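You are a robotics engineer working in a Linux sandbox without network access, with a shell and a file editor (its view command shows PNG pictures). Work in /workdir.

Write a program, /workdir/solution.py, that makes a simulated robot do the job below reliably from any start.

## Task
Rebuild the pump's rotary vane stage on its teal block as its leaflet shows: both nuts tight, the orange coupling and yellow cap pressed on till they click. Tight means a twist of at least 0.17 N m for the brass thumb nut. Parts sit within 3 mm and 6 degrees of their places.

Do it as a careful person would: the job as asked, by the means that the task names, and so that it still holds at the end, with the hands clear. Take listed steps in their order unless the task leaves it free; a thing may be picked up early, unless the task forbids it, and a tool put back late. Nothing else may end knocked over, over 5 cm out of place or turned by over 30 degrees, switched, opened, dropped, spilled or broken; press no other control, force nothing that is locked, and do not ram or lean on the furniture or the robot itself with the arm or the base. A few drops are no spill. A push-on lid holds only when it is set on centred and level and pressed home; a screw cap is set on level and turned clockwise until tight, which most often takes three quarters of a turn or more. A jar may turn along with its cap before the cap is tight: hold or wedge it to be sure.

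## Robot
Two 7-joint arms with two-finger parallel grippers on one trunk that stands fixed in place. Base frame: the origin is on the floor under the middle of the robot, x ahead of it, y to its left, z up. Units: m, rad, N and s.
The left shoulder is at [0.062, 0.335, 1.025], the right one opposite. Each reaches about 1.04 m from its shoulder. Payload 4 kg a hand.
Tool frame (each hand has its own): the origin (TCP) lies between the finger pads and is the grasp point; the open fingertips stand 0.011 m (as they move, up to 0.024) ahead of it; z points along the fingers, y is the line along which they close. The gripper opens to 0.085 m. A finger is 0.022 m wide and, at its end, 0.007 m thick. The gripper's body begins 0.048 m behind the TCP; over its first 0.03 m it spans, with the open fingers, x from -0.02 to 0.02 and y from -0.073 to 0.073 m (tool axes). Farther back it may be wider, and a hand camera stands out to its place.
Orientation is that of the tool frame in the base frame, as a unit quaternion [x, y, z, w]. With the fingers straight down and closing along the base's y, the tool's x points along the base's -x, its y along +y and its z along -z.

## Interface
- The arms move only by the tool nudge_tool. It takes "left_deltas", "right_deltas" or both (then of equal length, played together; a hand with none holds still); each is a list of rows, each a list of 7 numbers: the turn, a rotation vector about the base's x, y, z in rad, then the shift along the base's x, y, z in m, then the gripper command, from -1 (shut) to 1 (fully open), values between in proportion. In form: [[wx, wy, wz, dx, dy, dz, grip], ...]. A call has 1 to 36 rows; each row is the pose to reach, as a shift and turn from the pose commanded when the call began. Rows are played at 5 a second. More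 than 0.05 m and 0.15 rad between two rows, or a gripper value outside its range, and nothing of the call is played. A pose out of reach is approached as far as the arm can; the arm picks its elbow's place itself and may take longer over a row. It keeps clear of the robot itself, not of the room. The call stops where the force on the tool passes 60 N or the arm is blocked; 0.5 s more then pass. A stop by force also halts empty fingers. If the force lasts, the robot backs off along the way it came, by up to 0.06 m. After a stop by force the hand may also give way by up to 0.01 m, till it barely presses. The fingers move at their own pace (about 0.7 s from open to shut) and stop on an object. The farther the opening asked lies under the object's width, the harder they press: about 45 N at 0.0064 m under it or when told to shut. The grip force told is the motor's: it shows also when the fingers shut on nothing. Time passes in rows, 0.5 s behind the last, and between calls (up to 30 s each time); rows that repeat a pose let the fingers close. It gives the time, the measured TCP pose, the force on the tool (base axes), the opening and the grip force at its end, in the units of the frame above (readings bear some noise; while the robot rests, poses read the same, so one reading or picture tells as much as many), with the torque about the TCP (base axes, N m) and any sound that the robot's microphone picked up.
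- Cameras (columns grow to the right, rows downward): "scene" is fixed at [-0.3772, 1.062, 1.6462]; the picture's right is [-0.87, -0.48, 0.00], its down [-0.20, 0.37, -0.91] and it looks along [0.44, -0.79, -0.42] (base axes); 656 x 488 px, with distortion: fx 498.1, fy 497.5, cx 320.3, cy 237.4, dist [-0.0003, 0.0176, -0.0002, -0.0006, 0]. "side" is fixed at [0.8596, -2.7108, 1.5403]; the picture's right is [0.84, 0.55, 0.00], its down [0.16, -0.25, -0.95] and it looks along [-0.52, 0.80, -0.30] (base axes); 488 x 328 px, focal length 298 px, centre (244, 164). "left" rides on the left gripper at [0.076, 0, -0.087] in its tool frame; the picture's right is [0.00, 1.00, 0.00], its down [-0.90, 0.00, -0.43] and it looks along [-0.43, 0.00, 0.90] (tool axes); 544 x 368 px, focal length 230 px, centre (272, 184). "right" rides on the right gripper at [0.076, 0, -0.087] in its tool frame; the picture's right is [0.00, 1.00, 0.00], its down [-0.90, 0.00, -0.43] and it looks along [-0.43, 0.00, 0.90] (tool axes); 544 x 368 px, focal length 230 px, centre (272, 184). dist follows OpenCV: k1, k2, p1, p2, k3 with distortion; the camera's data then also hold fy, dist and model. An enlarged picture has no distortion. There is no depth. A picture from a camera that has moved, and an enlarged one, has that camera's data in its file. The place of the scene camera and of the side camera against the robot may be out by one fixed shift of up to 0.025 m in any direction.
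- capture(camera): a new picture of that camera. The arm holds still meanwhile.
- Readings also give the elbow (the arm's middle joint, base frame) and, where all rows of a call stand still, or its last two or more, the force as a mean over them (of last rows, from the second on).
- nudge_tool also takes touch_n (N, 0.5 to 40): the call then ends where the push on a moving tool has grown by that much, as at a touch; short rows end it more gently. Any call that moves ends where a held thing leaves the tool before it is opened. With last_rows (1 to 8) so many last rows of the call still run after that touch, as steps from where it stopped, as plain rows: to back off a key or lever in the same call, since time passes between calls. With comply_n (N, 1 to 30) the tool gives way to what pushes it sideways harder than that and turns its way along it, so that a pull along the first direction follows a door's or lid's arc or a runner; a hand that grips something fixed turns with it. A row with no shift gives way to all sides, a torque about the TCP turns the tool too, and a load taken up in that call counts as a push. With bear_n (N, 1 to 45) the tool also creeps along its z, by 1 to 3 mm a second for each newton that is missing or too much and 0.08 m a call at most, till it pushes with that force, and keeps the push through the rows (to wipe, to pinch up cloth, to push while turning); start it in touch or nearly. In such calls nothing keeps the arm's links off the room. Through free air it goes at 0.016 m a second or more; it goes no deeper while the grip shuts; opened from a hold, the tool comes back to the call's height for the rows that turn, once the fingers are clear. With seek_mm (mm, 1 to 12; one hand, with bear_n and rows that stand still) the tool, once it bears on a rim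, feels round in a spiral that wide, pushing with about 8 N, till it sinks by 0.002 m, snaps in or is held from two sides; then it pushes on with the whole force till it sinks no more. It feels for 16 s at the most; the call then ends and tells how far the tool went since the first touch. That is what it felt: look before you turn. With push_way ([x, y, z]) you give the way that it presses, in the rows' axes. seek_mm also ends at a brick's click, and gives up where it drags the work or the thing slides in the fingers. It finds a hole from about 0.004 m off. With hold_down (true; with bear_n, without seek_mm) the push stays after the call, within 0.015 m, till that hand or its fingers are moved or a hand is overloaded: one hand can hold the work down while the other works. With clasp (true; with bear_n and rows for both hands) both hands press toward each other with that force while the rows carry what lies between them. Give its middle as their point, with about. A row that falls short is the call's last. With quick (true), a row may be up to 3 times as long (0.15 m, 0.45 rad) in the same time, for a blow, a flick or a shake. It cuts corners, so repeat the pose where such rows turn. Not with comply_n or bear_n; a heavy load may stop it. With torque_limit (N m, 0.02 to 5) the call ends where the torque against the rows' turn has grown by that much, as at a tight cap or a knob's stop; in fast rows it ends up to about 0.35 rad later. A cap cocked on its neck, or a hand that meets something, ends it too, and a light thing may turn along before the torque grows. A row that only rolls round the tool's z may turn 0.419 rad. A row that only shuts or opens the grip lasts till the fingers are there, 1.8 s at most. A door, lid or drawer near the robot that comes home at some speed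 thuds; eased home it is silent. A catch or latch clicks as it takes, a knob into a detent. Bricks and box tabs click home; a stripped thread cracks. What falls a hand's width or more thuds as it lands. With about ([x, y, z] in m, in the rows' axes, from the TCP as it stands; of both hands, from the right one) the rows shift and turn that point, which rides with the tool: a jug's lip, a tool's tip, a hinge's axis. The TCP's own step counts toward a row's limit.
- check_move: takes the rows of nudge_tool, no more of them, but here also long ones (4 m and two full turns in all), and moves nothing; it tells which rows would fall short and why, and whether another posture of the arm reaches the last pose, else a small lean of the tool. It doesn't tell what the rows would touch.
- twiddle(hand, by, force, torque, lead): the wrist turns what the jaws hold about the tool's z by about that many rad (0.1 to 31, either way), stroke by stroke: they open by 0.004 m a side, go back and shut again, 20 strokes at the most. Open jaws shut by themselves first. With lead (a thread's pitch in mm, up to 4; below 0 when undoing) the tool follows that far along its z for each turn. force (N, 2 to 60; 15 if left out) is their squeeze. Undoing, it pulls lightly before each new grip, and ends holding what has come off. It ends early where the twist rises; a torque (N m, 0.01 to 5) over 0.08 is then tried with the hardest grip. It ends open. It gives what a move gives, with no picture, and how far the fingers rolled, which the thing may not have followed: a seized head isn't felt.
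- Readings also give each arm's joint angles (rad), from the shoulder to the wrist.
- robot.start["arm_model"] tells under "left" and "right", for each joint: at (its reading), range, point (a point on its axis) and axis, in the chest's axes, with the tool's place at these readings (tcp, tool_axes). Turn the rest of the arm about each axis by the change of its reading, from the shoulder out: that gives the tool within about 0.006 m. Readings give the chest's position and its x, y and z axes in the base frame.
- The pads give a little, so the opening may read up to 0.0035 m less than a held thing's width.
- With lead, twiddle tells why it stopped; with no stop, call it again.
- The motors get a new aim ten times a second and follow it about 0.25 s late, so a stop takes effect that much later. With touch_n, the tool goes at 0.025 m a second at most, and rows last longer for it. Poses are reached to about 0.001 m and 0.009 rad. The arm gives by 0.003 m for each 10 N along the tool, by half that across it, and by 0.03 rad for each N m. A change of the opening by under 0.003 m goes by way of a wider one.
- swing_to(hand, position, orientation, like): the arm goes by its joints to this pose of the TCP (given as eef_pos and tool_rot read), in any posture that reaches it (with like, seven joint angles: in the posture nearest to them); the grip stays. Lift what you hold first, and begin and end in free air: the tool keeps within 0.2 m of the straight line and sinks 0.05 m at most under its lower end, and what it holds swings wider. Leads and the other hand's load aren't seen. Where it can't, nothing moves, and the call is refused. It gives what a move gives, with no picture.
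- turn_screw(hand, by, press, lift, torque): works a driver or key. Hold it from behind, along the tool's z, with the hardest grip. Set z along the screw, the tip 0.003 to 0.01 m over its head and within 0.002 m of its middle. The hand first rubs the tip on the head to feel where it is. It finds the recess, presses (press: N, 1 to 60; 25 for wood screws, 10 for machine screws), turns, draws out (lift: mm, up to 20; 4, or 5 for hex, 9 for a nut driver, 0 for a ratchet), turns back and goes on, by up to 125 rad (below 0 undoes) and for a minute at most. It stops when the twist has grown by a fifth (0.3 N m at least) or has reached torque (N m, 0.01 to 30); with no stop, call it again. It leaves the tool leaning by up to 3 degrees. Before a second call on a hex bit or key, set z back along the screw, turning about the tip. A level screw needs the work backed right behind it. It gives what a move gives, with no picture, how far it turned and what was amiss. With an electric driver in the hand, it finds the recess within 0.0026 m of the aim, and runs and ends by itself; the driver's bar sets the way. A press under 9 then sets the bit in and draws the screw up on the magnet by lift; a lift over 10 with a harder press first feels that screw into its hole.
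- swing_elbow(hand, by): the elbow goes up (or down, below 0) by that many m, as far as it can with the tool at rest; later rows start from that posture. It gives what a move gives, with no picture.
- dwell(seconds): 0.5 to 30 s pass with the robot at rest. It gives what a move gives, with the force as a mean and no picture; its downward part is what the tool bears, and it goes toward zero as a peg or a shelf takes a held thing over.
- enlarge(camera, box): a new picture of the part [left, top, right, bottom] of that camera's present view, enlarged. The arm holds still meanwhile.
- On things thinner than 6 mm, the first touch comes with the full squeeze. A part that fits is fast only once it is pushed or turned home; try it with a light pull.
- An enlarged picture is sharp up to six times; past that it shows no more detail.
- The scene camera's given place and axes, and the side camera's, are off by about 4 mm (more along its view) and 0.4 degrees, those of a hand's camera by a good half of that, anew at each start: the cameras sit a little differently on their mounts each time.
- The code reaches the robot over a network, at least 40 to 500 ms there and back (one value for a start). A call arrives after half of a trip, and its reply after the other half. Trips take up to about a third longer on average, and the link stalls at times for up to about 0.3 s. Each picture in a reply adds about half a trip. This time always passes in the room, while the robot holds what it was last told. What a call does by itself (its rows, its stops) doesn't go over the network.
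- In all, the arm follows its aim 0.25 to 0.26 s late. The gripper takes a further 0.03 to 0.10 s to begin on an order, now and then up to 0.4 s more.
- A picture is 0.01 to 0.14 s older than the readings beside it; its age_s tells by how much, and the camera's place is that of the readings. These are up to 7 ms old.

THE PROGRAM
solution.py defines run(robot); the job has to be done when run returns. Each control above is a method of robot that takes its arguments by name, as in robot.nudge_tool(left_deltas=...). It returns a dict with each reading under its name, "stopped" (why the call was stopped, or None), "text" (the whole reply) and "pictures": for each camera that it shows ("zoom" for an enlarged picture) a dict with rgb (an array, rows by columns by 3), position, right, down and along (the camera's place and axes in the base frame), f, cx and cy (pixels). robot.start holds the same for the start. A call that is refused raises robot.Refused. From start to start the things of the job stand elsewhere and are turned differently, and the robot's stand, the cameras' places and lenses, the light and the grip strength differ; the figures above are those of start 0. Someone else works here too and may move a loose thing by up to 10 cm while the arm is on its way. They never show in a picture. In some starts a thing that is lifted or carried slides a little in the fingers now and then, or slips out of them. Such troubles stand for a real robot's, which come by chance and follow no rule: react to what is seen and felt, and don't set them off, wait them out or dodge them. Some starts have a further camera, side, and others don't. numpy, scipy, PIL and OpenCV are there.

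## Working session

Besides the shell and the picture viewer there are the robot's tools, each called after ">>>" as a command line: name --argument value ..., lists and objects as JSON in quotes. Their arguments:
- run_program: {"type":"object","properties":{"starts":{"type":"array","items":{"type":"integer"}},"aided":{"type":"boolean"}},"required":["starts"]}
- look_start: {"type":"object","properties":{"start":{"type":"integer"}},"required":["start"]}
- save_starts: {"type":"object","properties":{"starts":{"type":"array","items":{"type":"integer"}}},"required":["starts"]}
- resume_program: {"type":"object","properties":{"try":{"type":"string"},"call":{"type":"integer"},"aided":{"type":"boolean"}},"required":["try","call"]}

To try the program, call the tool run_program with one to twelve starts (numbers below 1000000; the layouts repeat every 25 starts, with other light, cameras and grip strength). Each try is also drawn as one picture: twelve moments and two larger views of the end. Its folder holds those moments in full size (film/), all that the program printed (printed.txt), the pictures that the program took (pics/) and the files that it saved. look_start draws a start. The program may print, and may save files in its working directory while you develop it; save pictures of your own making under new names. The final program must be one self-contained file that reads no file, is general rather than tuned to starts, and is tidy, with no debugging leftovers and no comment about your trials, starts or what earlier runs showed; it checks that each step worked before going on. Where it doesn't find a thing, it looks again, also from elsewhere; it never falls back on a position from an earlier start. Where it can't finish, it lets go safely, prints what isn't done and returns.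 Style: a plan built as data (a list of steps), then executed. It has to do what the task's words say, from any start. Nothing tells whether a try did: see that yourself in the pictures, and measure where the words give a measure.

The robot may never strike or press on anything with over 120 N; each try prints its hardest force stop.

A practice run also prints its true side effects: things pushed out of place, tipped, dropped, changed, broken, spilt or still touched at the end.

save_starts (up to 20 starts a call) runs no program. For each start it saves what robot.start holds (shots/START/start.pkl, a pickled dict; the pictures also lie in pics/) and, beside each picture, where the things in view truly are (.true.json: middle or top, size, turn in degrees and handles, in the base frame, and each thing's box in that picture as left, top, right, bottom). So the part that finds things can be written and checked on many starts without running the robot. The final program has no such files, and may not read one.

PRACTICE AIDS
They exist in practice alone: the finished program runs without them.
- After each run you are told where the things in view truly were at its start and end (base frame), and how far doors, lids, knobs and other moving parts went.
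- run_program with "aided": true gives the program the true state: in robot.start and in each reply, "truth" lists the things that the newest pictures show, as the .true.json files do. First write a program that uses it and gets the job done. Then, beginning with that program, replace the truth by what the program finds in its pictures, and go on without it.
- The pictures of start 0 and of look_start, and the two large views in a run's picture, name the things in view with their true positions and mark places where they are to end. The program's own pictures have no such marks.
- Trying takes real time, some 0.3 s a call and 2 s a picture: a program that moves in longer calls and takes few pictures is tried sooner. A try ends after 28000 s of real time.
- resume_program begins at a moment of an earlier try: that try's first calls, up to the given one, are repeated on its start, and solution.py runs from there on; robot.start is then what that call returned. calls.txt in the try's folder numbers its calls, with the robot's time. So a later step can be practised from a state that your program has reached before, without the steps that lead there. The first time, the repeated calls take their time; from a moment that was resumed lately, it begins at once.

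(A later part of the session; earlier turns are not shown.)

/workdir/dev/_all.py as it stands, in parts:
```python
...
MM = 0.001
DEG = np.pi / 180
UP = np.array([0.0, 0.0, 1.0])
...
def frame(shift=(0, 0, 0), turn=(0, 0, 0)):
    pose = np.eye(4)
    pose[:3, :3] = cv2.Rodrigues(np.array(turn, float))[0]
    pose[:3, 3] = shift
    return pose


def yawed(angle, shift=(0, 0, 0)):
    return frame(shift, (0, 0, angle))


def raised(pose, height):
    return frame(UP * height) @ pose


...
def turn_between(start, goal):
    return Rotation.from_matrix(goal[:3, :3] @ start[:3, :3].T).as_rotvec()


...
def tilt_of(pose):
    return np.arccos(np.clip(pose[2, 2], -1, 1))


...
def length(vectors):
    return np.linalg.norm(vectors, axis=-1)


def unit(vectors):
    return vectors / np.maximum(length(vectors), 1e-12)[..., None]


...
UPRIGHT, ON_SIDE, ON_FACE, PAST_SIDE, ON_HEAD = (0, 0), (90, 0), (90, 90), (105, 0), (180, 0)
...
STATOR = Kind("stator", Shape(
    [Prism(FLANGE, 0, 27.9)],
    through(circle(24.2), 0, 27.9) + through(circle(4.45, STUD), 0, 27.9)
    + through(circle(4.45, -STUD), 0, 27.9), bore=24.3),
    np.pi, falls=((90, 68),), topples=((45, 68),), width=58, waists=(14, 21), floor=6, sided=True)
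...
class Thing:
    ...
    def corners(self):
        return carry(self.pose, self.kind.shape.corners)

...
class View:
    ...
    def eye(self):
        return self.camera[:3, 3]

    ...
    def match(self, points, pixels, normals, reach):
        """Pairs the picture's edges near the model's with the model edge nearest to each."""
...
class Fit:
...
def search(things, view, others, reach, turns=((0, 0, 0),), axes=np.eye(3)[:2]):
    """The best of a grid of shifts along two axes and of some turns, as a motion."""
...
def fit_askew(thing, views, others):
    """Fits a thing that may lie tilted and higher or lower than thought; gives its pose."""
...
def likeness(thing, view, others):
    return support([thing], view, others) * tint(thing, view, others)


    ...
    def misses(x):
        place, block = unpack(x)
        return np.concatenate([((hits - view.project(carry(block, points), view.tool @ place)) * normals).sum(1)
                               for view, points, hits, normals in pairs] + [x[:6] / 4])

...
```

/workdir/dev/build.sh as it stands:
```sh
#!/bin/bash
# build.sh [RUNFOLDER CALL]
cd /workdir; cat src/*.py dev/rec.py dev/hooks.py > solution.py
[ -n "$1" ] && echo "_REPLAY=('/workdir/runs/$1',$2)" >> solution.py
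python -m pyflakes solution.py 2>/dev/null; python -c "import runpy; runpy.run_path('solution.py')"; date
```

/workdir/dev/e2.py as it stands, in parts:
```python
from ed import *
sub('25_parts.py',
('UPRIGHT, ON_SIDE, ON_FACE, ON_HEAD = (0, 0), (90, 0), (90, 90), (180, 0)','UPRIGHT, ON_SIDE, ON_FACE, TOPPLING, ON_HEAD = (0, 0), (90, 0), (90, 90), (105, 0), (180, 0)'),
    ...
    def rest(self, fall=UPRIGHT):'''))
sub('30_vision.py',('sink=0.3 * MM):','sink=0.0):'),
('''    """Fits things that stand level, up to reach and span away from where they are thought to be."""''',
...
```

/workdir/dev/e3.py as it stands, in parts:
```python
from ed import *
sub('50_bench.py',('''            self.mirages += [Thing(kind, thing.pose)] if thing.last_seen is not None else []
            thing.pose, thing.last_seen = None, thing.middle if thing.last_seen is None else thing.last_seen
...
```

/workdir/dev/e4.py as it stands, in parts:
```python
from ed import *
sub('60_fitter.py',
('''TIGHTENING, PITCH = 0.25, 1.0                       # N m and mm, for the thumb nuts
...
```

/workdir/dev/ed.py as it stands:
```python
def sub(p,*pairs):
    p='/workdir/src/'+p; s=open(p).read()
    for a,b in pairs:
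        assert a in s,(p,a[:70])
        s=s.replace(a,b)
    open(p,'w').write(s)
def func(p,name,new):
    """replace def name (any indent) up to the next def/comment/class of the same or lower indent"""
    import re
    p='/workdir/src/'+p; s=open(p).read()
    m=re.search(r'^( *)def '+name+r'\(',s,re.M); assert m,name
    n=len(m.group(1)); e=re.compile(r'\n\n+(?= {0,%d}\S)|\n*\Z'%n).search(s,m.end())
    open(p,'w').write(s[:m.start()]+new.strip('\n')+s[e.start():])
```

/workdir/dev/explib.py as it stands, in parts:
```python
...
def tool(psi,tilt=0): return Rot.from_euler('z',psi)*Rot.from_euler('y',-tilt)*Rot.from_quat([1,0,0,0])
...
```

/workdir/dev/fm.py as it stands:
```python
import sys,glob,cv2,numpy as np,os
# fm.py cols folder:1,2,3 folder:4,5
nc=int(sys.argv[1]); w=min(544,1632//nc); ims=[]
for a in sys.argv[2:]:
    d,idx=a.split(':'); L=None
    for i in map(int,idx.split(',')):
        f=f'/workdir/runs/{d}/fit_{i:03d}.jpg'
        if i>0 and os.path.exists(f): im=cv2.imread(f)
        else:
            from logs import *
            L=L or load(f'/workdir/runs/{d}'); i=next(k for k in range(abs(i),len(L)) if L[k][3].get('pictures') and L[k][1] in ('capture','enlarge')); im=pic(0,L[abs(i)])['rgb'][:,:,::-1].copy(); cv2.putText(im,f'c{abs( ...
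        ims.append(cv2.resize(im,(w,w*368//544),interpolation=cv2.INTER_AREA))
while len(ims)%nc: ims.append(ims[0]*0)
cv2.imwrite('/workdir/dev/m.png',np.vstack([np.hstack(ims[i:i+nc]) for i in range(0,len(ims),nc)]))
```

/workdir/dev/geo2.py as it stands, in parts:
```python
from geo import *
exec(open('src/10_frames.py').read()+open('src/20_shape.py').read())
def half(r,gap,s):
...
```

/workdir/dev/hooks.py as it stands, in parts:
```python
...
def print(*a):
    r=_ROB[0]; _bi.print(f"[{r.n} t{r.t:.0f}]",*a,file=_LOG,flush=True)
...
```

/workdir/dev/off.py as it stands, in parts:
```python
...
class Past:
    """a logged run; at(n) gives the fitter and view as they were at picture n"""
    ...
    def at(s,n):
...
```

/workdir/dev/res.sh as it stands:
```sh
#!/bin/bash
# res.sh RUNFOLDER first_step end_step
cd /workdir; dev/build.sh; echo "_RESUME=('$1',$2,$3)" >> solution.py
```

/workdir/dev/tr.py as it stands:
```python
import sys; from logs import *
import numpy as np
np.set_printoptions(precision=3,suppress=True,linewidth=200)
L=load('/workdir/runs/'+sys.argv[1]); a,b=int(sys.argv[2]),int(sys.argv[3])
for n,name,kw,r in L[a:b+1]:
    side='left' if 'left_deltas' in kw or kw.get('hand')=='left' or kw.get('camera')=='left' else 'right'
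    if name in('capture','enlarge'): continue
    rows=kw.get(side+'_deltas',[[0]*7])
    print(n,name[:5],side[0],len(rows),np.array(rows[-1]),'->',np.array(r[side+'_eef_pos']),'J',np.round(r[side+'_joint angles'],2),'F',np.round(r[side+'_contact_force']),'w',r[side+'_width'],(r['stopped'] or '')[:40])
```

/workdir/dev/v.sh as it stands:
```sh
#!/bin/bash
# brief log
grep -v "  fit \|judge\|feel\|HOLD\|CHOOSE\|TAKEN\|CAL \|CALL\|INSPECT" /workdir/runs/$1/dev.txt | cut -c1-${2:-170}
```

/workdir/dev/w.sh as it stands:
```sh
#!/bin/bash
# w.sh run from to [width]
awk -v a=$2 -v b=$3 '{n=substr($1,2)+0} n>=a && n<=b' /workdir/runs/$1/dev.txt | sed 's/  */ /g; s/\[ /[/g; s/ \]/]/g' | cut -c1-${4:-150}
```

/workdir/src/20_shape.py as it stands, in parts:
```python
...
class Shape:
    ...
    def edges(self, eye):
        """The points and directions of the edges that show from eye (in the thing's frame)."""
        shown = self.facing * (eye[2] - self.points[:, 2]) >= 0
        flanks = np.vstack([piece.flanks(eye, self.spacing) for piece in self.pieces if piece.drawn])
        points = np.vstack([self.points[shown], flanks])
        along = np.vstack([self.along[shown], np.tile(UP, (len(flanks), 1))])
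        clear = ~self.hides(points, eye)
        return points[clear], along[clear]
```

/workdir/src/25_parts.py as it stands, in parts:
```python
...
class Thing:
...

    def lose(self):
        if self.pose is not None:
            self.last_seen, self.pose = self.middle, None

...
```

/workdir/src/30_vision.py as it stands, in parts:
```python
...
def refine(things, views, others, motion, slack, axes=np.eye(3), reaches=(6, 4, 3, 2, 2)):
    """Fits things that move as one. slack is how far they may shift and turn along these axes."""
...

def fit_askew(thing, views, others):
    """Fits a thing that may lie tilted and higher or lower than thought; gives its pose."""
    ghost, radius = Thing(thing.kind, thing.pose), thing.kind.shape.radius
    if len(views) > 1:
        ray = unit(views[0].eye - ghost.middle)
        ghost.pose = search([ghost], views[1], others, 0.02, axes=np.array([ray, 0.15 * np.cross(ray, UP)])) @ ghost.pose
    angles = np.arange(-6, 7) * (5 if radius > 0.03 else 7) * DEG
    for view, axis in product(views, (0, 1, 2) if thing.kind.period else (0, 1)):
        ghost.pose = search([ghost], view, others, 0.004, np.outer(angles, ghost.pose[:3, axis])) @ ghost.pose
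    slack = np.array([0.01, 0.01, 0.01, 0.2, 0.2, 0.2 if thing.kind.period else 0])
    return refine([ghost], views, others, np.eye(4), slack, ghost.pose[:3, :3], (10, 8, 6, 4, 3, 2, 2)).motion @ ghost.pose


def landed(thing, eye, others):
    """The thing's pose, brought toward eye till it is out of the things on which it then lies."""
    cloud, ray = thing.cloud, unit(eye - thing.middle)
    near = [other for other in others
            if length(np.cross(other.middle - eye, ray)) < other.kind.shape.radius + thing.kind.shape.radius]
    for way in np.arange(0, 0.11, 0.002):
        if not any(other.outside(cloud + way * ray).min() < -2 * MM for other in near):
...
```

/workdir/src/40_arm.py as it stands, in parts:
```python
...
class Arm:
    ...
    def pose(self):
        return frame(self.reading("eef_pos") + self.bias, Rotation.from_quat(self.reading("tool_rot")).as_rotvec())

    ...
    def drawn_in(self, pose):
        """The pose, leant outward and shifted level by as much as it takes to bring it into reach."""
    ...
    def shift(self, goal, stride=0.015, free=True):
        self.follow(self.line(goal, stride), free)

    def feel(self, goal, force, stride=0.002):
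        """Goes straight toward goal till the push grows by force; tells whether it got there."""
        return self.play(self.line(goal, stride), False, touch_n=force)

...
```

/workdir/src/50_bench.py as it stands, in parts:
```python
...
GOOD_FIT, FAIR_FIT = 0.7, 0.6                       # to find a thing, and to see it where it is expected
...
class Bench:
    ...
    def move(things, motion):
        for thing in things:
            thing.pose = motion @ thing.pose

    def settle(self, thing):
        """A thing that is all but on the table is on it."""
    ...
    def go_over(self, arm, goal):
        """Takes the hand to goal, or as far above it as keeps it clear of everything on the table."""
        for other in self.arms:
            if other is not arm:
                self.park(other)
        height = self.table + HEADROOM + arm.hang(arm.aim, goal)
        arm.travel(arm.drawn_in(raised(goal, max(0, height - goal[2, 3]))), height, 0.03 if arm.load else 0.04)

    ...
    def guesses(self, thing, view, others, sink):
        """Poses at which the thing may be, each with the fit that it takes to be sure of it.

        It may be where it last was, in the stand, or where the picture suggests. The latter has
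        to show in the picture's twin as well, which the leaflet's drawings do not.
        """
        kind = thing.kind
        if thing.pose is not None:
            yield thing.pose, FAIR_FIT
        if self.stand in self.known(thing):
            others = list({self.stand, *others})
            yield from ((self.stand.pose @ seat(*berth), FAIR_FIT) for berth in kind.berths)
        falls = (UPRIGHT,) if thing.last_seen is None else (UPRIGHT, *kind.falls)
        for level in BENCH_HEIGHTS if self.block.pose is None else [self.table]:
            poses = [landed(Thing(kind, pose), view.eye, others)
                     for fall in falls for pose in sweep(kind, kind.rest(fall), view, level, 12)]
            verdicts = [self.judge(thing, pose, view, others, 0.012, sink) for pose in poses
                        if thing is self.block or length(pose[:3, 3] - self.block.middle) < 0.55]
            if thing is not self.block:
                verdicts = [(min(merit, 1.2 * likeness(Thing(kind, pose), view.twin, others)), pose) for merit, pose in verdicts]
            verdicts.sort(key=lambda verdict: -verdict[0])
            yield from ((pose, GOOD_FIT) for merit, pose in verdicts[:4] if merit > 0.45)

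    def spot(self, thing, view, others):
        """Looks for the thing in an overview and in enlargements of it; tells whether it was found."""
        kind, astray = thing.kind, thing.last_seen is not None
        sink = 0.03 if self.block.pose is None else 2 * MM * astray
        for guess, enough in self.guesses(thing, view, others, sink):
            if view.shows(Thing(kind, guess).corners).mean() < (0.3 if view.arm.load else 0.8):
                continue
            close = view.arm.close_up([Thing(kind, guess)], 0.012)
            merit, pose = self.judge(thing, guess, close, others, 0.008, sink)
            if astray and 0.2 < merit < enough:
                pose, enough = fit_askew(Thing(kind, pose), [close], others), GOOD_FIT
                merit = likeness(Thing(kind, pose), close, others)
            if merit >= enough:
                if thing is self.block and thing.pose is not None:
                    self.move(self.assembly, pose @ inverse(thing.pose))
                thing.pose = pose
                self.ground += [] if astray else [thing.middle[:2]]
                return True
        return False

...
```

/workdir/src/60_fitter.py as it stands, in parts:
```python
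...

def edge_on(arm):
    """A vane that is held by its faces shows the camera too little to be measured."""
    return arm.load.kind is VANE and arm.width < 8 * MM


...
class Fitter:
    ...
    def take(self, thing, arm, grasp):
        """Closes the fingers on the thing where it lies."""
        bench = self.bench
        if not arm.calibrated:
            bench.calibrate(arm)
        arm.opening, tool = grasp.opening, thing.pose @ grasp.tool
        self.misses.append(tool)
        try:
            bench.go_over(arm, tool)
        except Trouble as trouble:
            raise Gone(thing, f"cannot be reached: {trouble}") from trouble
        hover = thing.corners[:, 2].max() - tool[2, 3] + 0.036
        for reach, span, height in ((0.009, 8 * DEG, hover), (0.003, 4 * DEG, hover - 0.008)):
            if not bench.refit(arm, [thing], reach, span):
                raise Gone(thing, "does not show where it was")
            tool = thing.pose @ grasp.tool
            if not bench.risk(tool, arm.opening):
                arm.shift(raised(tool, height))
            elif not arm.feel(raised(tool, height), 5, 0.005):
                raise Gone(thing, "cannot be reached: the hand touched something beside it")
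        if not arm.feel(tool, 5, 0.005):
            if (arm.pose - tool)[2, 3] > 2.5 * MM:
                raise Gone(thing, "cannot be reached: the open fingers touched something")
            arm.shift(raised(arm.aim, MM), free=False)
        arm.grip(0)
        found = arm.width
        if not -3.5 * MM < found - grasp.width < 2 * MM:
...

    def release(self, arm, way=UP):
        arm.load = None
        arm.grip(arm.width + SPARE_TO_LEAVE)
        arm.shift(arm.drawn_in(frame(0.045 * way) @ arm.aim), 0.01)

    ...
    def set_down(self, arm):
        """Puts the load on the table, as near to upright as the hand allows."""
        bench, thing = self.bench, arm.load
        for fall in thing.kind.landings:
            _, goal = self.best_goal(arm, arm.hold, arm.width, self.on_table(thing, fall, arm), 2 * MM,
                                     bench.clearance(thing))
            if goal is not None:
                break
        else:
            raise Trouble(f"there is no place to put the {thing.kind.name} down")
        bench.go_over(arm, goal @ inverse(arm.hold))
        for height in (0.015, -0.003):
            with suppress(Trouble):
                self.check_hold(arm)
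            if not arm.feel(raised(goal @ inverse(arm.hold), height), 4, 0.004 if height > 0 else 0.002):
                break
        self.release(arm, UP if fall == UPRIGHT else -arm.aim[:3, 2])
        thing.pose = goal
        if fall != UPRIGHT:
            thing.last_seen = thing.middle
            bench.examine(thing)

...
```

```bash
cd /workdir/dev && ./v.sh 022_start14 | grep -v "Done" | tail -22
```

```text
[39 t515]   EXAMINE thumb nut [ 534.37 -390.27  751.66] yaw -130.0 tilt 90.0
[59 t550]   EXAMINE thumb nut [ 478.03 -121.05  751.6 ] yaw -58.8 tilt 89.3
[59 t550]   SETDOWN thumb nut [ 478.03 -121.05  751.6 ] yaw -58.8 tilt 89.3
[77 t588]   SETDOWN thumb nut [ 465.   -135.    739.68] yaw 90.0 tilt 0.0
[108 t792] END cpu 28.462204894
```

```bash
cd /workdir/dev && ./v.sh 020_start18 130 | grep -v "Done" | head -24;  ./w.sh 020_start18 0 200 | grep "judge stator" | awk '$5>0.5' | head -20
```

```text
[87 t173]   EXAMINE stator None
[116 t213]   EXAMINE stator None
[116 t213]   no stator shows from anywhere
[148 t258]   EXAMINE stator None
[148 t258]   no stator shows from anywhere
[202 t349]   EXAMINE thumb nut [567.77 324.36 738.98] yaw -0.3 tilt 0.0
[206 t357]   EXAMINE stator [588.9  195.47 755.45] yaw 27.5 tilt 34.6
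[212 t367]   the stator cannot be reached: the open fingers touched something
[273 t459]   EXAMINE rotor stand [698.07  84.17 738.98] yaw 132.9 tilt 0.0
[277 t467]   EXAMINE stator None
[277 t467]   no stator shows from anywhere
[319 t527]   EXAMINE rotor stand [697.98  84.11 738.98] yaw 133.0 tilt 0.0
[323 t536]   EXAMINE stator None
[323 t536]   no stator shows from anywhere
[355 t578]   EXAMINE stator None
[355 t578]   no stator shows from anywhere
[403 t657]   EXAMINE rotor stand [698.13  84.21 738.98] yaw 133.0 tilt 0.0
[407 t665]   EXAMINE thumb nut [567.53 324.7  738.98] yaw -0.3 tilt 0.0
[412 t677]   EXAMINE stator None
[412 t677]   no stator shows from anywhere
[447 t729]   EXAMINE stator None
[451 t738]   EXAMINE thumb nut [434.06  55.41 738.98] yaw 0.5 tilt 0.0
[451 t738]   no stator shows from anywhere
[517 t845]   EXAMINE rotor stand [697.99  84.35 738.98] yaw 132.9 tilt 0.0
[111 t189] judge stator 0.59 [688.95 157.38 768.36] yaw 39.1 tilt 90.0
[112 t189] judge stator 0.79 [756.07 317.76 767.65] yaw 51.8 tilt 90.0
[144 t229] judge stator 0.68 [846.98 271.81 768.97] yaw 52.3 tilt 90.0
[148 t258] judge stator 0.70 [852.59 287.87 770.56] yaw -49.0 tilt 90.0
```

```bash
cd /workdir/dev && ./w.sh 020_start18 206 212 | grep -v judge; grep "judge stator" ../runs/020_start18/dev.txt | sed 's/  */ /g; s/\[ /[/g' | grep "\[5[6-9][0-9]\.[0-9]* \(1[7-9]\|2[0-3]\)" | head -24; python tr.py 020_start18 207 213; python fm.py 3 020_start18:112,85,148,208,210,-214
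```

```text
[206 t357] EXAMINE stator [588.9 195.47 755.45] yaw 27.5 tilt 34.6
[206 t357] CHOOSE stator ('left', 'twist 18 lean 33') 0.2s
[208 t363] fit stator [0.62 -0.18 0.] [0. 0. -0.05] q=0.99 z=755.4
[210 t364] fit stator [-0.26 -0.31 0.] [0. 0. 0.02] q=0.99 z=755.4
[212 t367] feel 5 False [-0.13 0.83 14.41] [0.3 2. 0.5]
[212 t367] the stator cannot be reached: the open fingers touched something
[184 t304] judge stator 0.33 [593.67 172.47 790.89] yaw -151.7 tilt 90.0
[186 t304] judge stator 0.22 [587.21 194.96 760.5 ] yaw 41.4 tilt 0.0
[192 t323] judge stator 0.20 [590.27 228.53 738.75] yaw 23.8 tilt 0.0
[198 t336] judge stator 0.29 [583.4 204.81 739.13] yaw 35.5 tilt 0.0
[206 t357] judge stator 1.00 [589.03 195.5 754.79] yaw 27.4 tilt 34.6
[206 t357] judge stator 0.55 [577.83 202.72 737.52] yaw 27.2 tilt 0.0
[240 t394] judge stator 0.31 [577.02 212.62 737.85] yaw 31.8 tilt 0.0
[246 t405] judge stator 0.30 [584.48 204.46 738.49] yaw 36.6 tilt 0.0
[263 t431] judge stator 0.29 [577.45 216.77 738.42] yaw 32.5 tilt 0.0
[268 t442] judge stator 0.70 [580.01 208.35 752.28] yaw 23.9 tilt 0.0
[277 t467] judge stator 0.39 [580.04 214.62 752.15] yaw 23.1 tilt 0.0
[277 t467] judge stator 0.36 [580.31 214.82 752.01] yaw 23.0 tilt 0.0
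[277 t467] judge stator 0.32 [570.73 216.02 780.96] yaw 15.2 tilt 90.0
207 nudge l 9 [-0.596 -0.049  0.61  -0.028  0.013 -0.011  0.691] -> [0.579 0.21  0.874] J [-0.04  0.62  0.07  1.79 -0.93  0.78  0.41] F [-0. -1.  0.] w 0.0722 
209 nudge l 3 [ 0.001  0.006  0.002  0.001  0.    -0.043  0.691] -> [0.581 0.211 0.831] J [-0.07  0.71  0.03  1.8  -0.99  0.71  0.5 ] F [-2. -0. -0.] w 0.0722 
211 nudge l 1 [ 0.001 -0.003  0.002 -0.001 -0.001 -0.008  0.691] -> [0.579 0.209 0.822] J [-0.07  0.72  0.02  1.82 -1.02  0.68  0.53] F [0. 0. 0.] w 0.0722 
212 nudge l 9 [-0.    -0.002 -0.002  0.     0.    -0.041  0.691] -> [0.58  0.211 0.796] J [-0.08  0.78  0.    1.83 -1.07  0.64  0.61] F [0. 2. 0.] w 0.0728 stopped in row 8 (left hand): the force 
213 nudge l 15 [ 0.595 -0.253 -0.654  0.093 -0.115  0.169  1.   ] -> [0.672 0.094 0.966] J [ 0.51  0.7   0.28  1.14 -0.22  1.05  0.14] F [ 0.  0. -1.] w 0.0849 
```

View /workdir/dev/m.png

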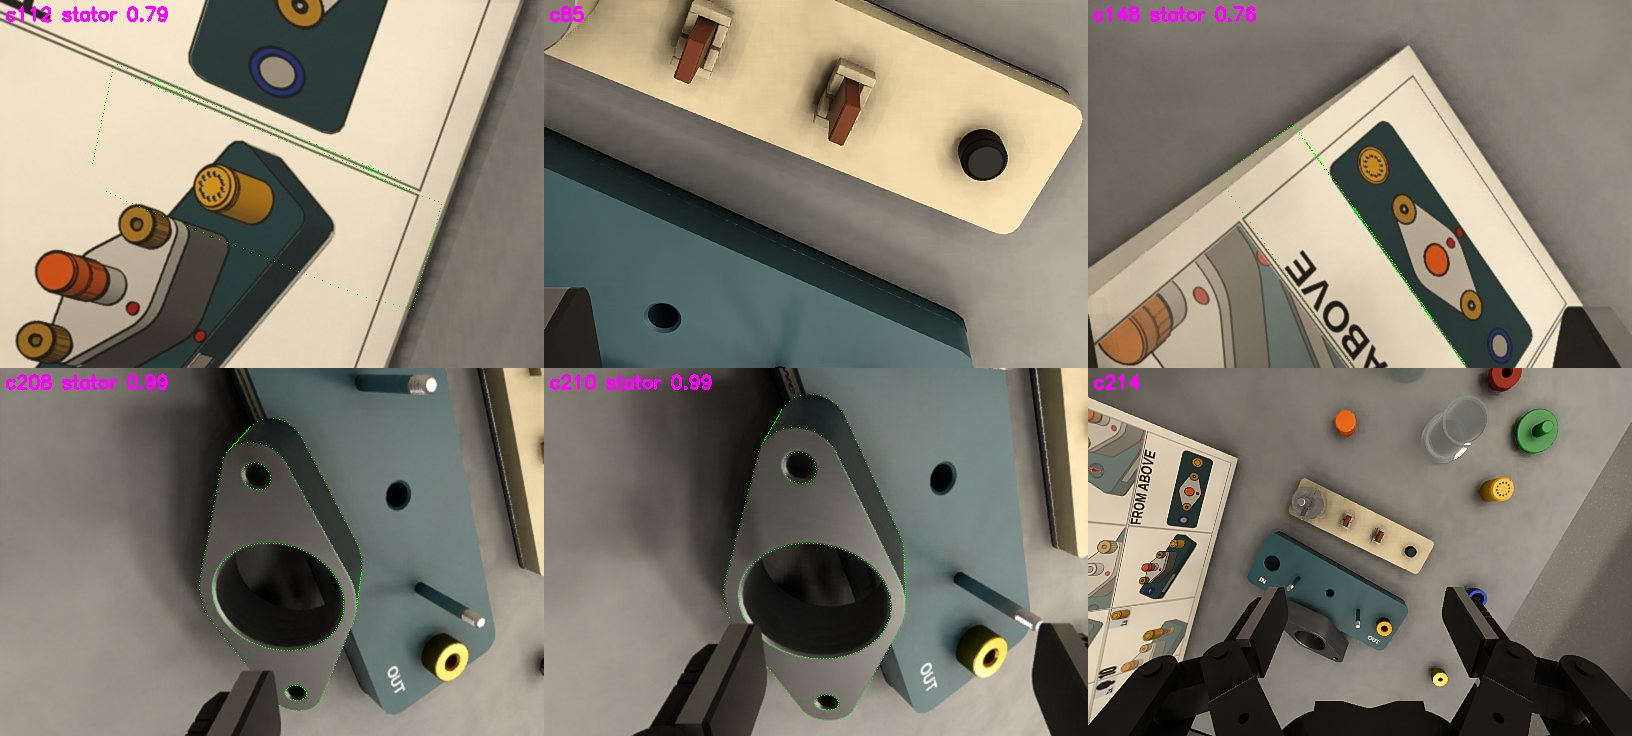

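```bash
cd /workdir/dev && python - <<'E'
from ed import *
sub('20_shape.py',('shown = self.facing * (eye[2] - self.points[:, 2]) >= 0','shown = (self.facing == 0) | (self.facing * unit(eye - self.points)[:, 2] > 0.17)'))
sub('60_fitter.py',('''            bench.go_over(arm, tool)
        except''','''            bench.go_over(arm, backed(tool, hover))
        except'''),
('''        hover = thing.corners[:, 2].max() - tool[2, 3] + 0.036
''',''),
('''        self.misses.append(tool)
''','''        hover = thing.corners[:, 2].max() - tool[2, 3] + 0.036
        self.misses.append(tool)
'''),
('arm.shift(raised(tool, height))','arm.shift(backed(tool, height))'),
('arm.feel(raised(tool, height), 5, 0.005)','arm.feel(backed(tool, height), 5, 0.005)'),
('''def edge_on(arm):''','''def backed(tool, distance):
    """The tool's pose, taken as steeply upward as the pads can go past what lies between them."""
    return frame(distance * unit(UP - tool[2, 1] * tool[:3, 1])) @ tool


def edge_on(arm):'''),
('''    def release(self, arm, way=UP):''','''    def release(self, arm, lengthwise=False):'''),
('''arm.shift(arm.drawn_in(frame(0.045 * way) @ arm.aim), 0.01)''','''arm.shift(arm.drawn_in(arm.aim @ frame(-0.045 * UP) if lengthwise else backed(arm.aim, 0.045)), 0.01)'''),
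('self.release(arm, UP if fall == UPRIGHT else -arm.aim[:3, 2])','self.release(arm, fall != UPRIGHT)'),
)
E
cat > t10.py <<'E'
from off import *
import time,re
P=Past('020_start18')
true=P.S[208]['things'][2][1]
rows=[]
for l in open('/workdir/runs/020_start18/dev.txt'):
    m=re.match(r'\[(\d+) .*judge stator (\S+) \[\s*(\S+)\s+(\S+)\s+(\S+?)\s*\] yaw (\S+) tilt 0.0',l)
    if m:
        n,q,x,y,z,yaw=map(float,m.groups())
        if np.hypot(x-585,y-203)<30 and P.S[int(n)]['why']=='spot': rows.append((int(n),yawed(yaw*DEG,np.array([x,y,z])*MM)))
def askew2(thing, views, others):
    ghost, big = Thing(thing.kind, thing.pose), thing.kind.shape.radius>0.05
    view=views[0]
    turns=np.array(list(product(np.arange(-45,46,15),np.arange(-30,31,15),np.arange(-15,16,5))))*DEG
    turns=[turn_between(ghost.pose,yawed(c)@ghost.pose@frame(turn=(a,b,0))) for a,b,c in turns]
    ghost.pose=search([ghost],view,others,0.025,turns)@ghost.pose
    return fit_askew(ghost,views,others)
def askew3(thing, views, others):
    return fit_askew(Thing(thing.kind,fit_askew(thing,views,others)),views,others)
for n,g in rows:
    f,arm,view=P.at(n); o=f.bench.assembly; out=[]
    for fn in (fit_askew,askew3,askew2):
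        t0=time.time(); p=fn(Thing(STATOR,g),[view],o)
        out.append(f'{likeness(Thing(STATOR,p),view,o):.2f} t{tilt_of(p)/DEG:.0f} {time.time()-t0:.1f}s')
    print(n,f'true {likeness(Thing(STATOR,true),view,o):.2f}',out)
E
python t10.py
```

```text
186 true 0.97 ['0.38 t23 0.2s', '0.97 t35 0.4s', '0.47 t36 1.9s']
192 true 0.77 ['0.21 t4 0.2s', '0.25 t14 0.3s', '0.97 t35 1.8s']
198 true 0.95 ['0.96 t35 0.2s', '0.96 t35 0.4s', '0.96 t35 1.8s']
240 true 0.76 ['0.42 t16 0.2s', '0.55 t27 0.4s', '0.78 t35 1.7s']
246 true 0.86 ['0.61 t28 0.2s', '0.98 t34 0.4s', '0.98 t34 1.7s']
263 true 0.57 ['0.34 t10 0.2s', '0.26 t12 0.4s', '0.96 t34 1.6s']
268 true 0.77 ['1.00 t34 0.2s', '1.00 t34 0.3s', '0.99 t34 1.7s']
```

```bash
cd /workdir/dev && python - <<'E'
from ed import *
func('30_vision.py','fit_askew','''
def fit_askew(thing, views, others):
    """Fits a thing that may lie tilted and higher or lower than thought; gives its pose."""
    ghost, big = Thing(thing.kind, thing.pose), thing.kind.shape.radius > 0.03
    if len(views) > 1:
        ray = unit(views[0].eye - ghost.middle)
        ghost.move(search([ghost], views[1], others, 0.02, axes=np.array([ray, 0.15 * np.cross(ray, UP)])))
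    if big:
        turns = [turn_between(ghost.pose, yawed(z * DEG) @ ghost.pose @ frame(turn=(x * DEG, y * DEG, 0)))
                 for x, y, z in product(range(-45, 46, 15), range(-30, 31, 15), range(-15, 16, 5))]
        ghost.move(search([ghost], views[0], others, 0.35 * thing.kind.shape.radius, turns))
    angles = np.arange(-6, 7) * (5 if big else 7) * DEG
    slack = np.array([0.01, 0.01, 0.01, 0.2, 0.2, 0.2 if thing.kind.period else 0])
    for _ in range(1 + big):
        for view, axis in product(views, (0, 1, 2) if thing.kind.period else (0, 1)):
            ghost.move(search([ghost], view, others, 0.004, np.outer(angles, ghost.pose[:3, axis])))
        ghost.move(refine([ghost], views, others, np.eye(4), slack, ghost.pose[:3, :3], (10, 8, 6, 4, 3, 2, 2)).motion)
    return ghost.pose
''')
sub('25_parts.py',('''    def lose(self):''','''    def move(self, motion):
        self.pose = motion @ self.pose

    def lose(self):'''))
sub('50_bench.py',('''            thing.pose = motion @ thing.pose

    def settle''','''            thing.move(motion)

    def settle'''),
('''            yield from ((pose, GOOD_FIT) for merit, pose in verdicts[:4] if merit > 0.45)
''','''            yield from ((pose, GOOD_FIT) for merit, pose in verdicts[:4] if merit > 0.45)
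            if thing.last_seen is not None:
                near = [pose for merit, pose in verdicts if 0.15 < merit <= 0.45 and length(pose[:2, 3] - thing.last_seen[:2]) < 0.12]
                yield from ((pose, GOOD_FIT) for pose in near[:2])
'''),
('''                merit = likeness(Thing(kind, pose), close, others)
''','''                merit = likeness(Thing(kind, pose), close, others) * (likeness(Thing(kind, pose), view.twin, others) > 0.4)
'''))
E
./res.sh 016_start18 0 1
```

```text
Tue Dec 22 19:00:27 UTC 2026
```

>>> resume_program --try "016_start18" --call 48

```text
start 18: the program ran to its end; ended at 243 s after 124 calls; force stops 0; side effects: none; picture: runs/023_start18/film.png
truly, at the start (base frame, m): pump block middle [0.627, 0.162, 0.775], turned -141.0 degrees; pump stator middle [0.513, 0.262, 0.754], turned 154.0 degrees; slotted rotor middle [0.752, 0.134, 0.782], turned -47.0 degrees; pump vane middle [0.68, 0.067, 0.771], turned -47.0 degrees; pump vane middle [0.714, 0.099, 0.771], turned -47.0 degrees; stator cover middle [0.36, 0.178, 0.75], turned -53.0 degrees; inlet strainer middle [0.545, -0.031, 0.752], turned 28.0 degrees; exhaust poppet middle [0.644, 0.034, 0.757], turned -47.0 degrees; brass thumb nut middle [0.434, 0.055, 0.748], turned 162.0 degrees; brass thumb nut middle [0.567, 0.324, 0.748], turned -171.0 degrees; drive coupling middle [0.83, 0.056, 0.75], turned 136.0 degrees; exhaust cap middle [0.68, -0.101, 0.755], turned -104.0 degrees; rotary vane stage leaflet middle [0.75, 0.416, 0.873], turned -43.0 degrees; funnel lid middle [0.732, -0.173, 0.753], turned -45.0 degrees; funnel cup middle [0.767, -0.06, 0.774], turned -45.0 degrees; rubber bung middle [0.81, -0.145, 0.751], turned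 -45.0 degrees
truly, at the end (base frame, m): pump block middle [0.627, 0.162, 0.775], turned -141.0 degrees; pump stator middle [0.627, 0.162, 0.778], turned -141.0 degrees; slotted rotor middle [0.752, 0.134, 0.782], turned -47.0 degrees; pump vane middle [0.68, 0.067, 0.771], turned -47.0 degrees; pump vane middle [0.714, 0.099, 0.771], turned -47.0 degrees; stator cover middle [0.36, 0.178, 0.75], turned -53.0 degrees; inlet strainer middle [0.545, -0.031, 0.752], turned 28.0 degrees; exhaust poppet middle [0.644, 0.034, 0.757], turned -47.0 degrees; brass thumb nut middle [0.434, 0.055, 0.748], turned 162.0 degrees; brass thumb nut middle [0.567, 0.324, 0.748], turned -171.0 degrees; drive coupling middle [0.83, 0.056, 0.75], turned 136.0 degrees; exhaust cap middle [0.68, -0.101, 0.755], turned -104.0 degrees
```

```bash
cd /workdir/dev && ./v.sh 023_start18 | grep -v "Done" | head -12
```

```text
[83 t179]   EXAMINE stator [588.79 195.63 756.81] yaw 27.3 tilt 35.4
[99 t213]   SETDOWN stator [480.   240.   740.01] yaw 30.0 tilt 0.0
[123 t243] END cpu 48.690838001
```

```bash
cd /workdir && dev/build.sh; df -h /workdir | tail -1; du -sh runs
```

```text
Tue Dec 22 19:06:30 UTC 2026
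/dev/vda        252G  5.1G   77G   7% /
3.7G	runs
```

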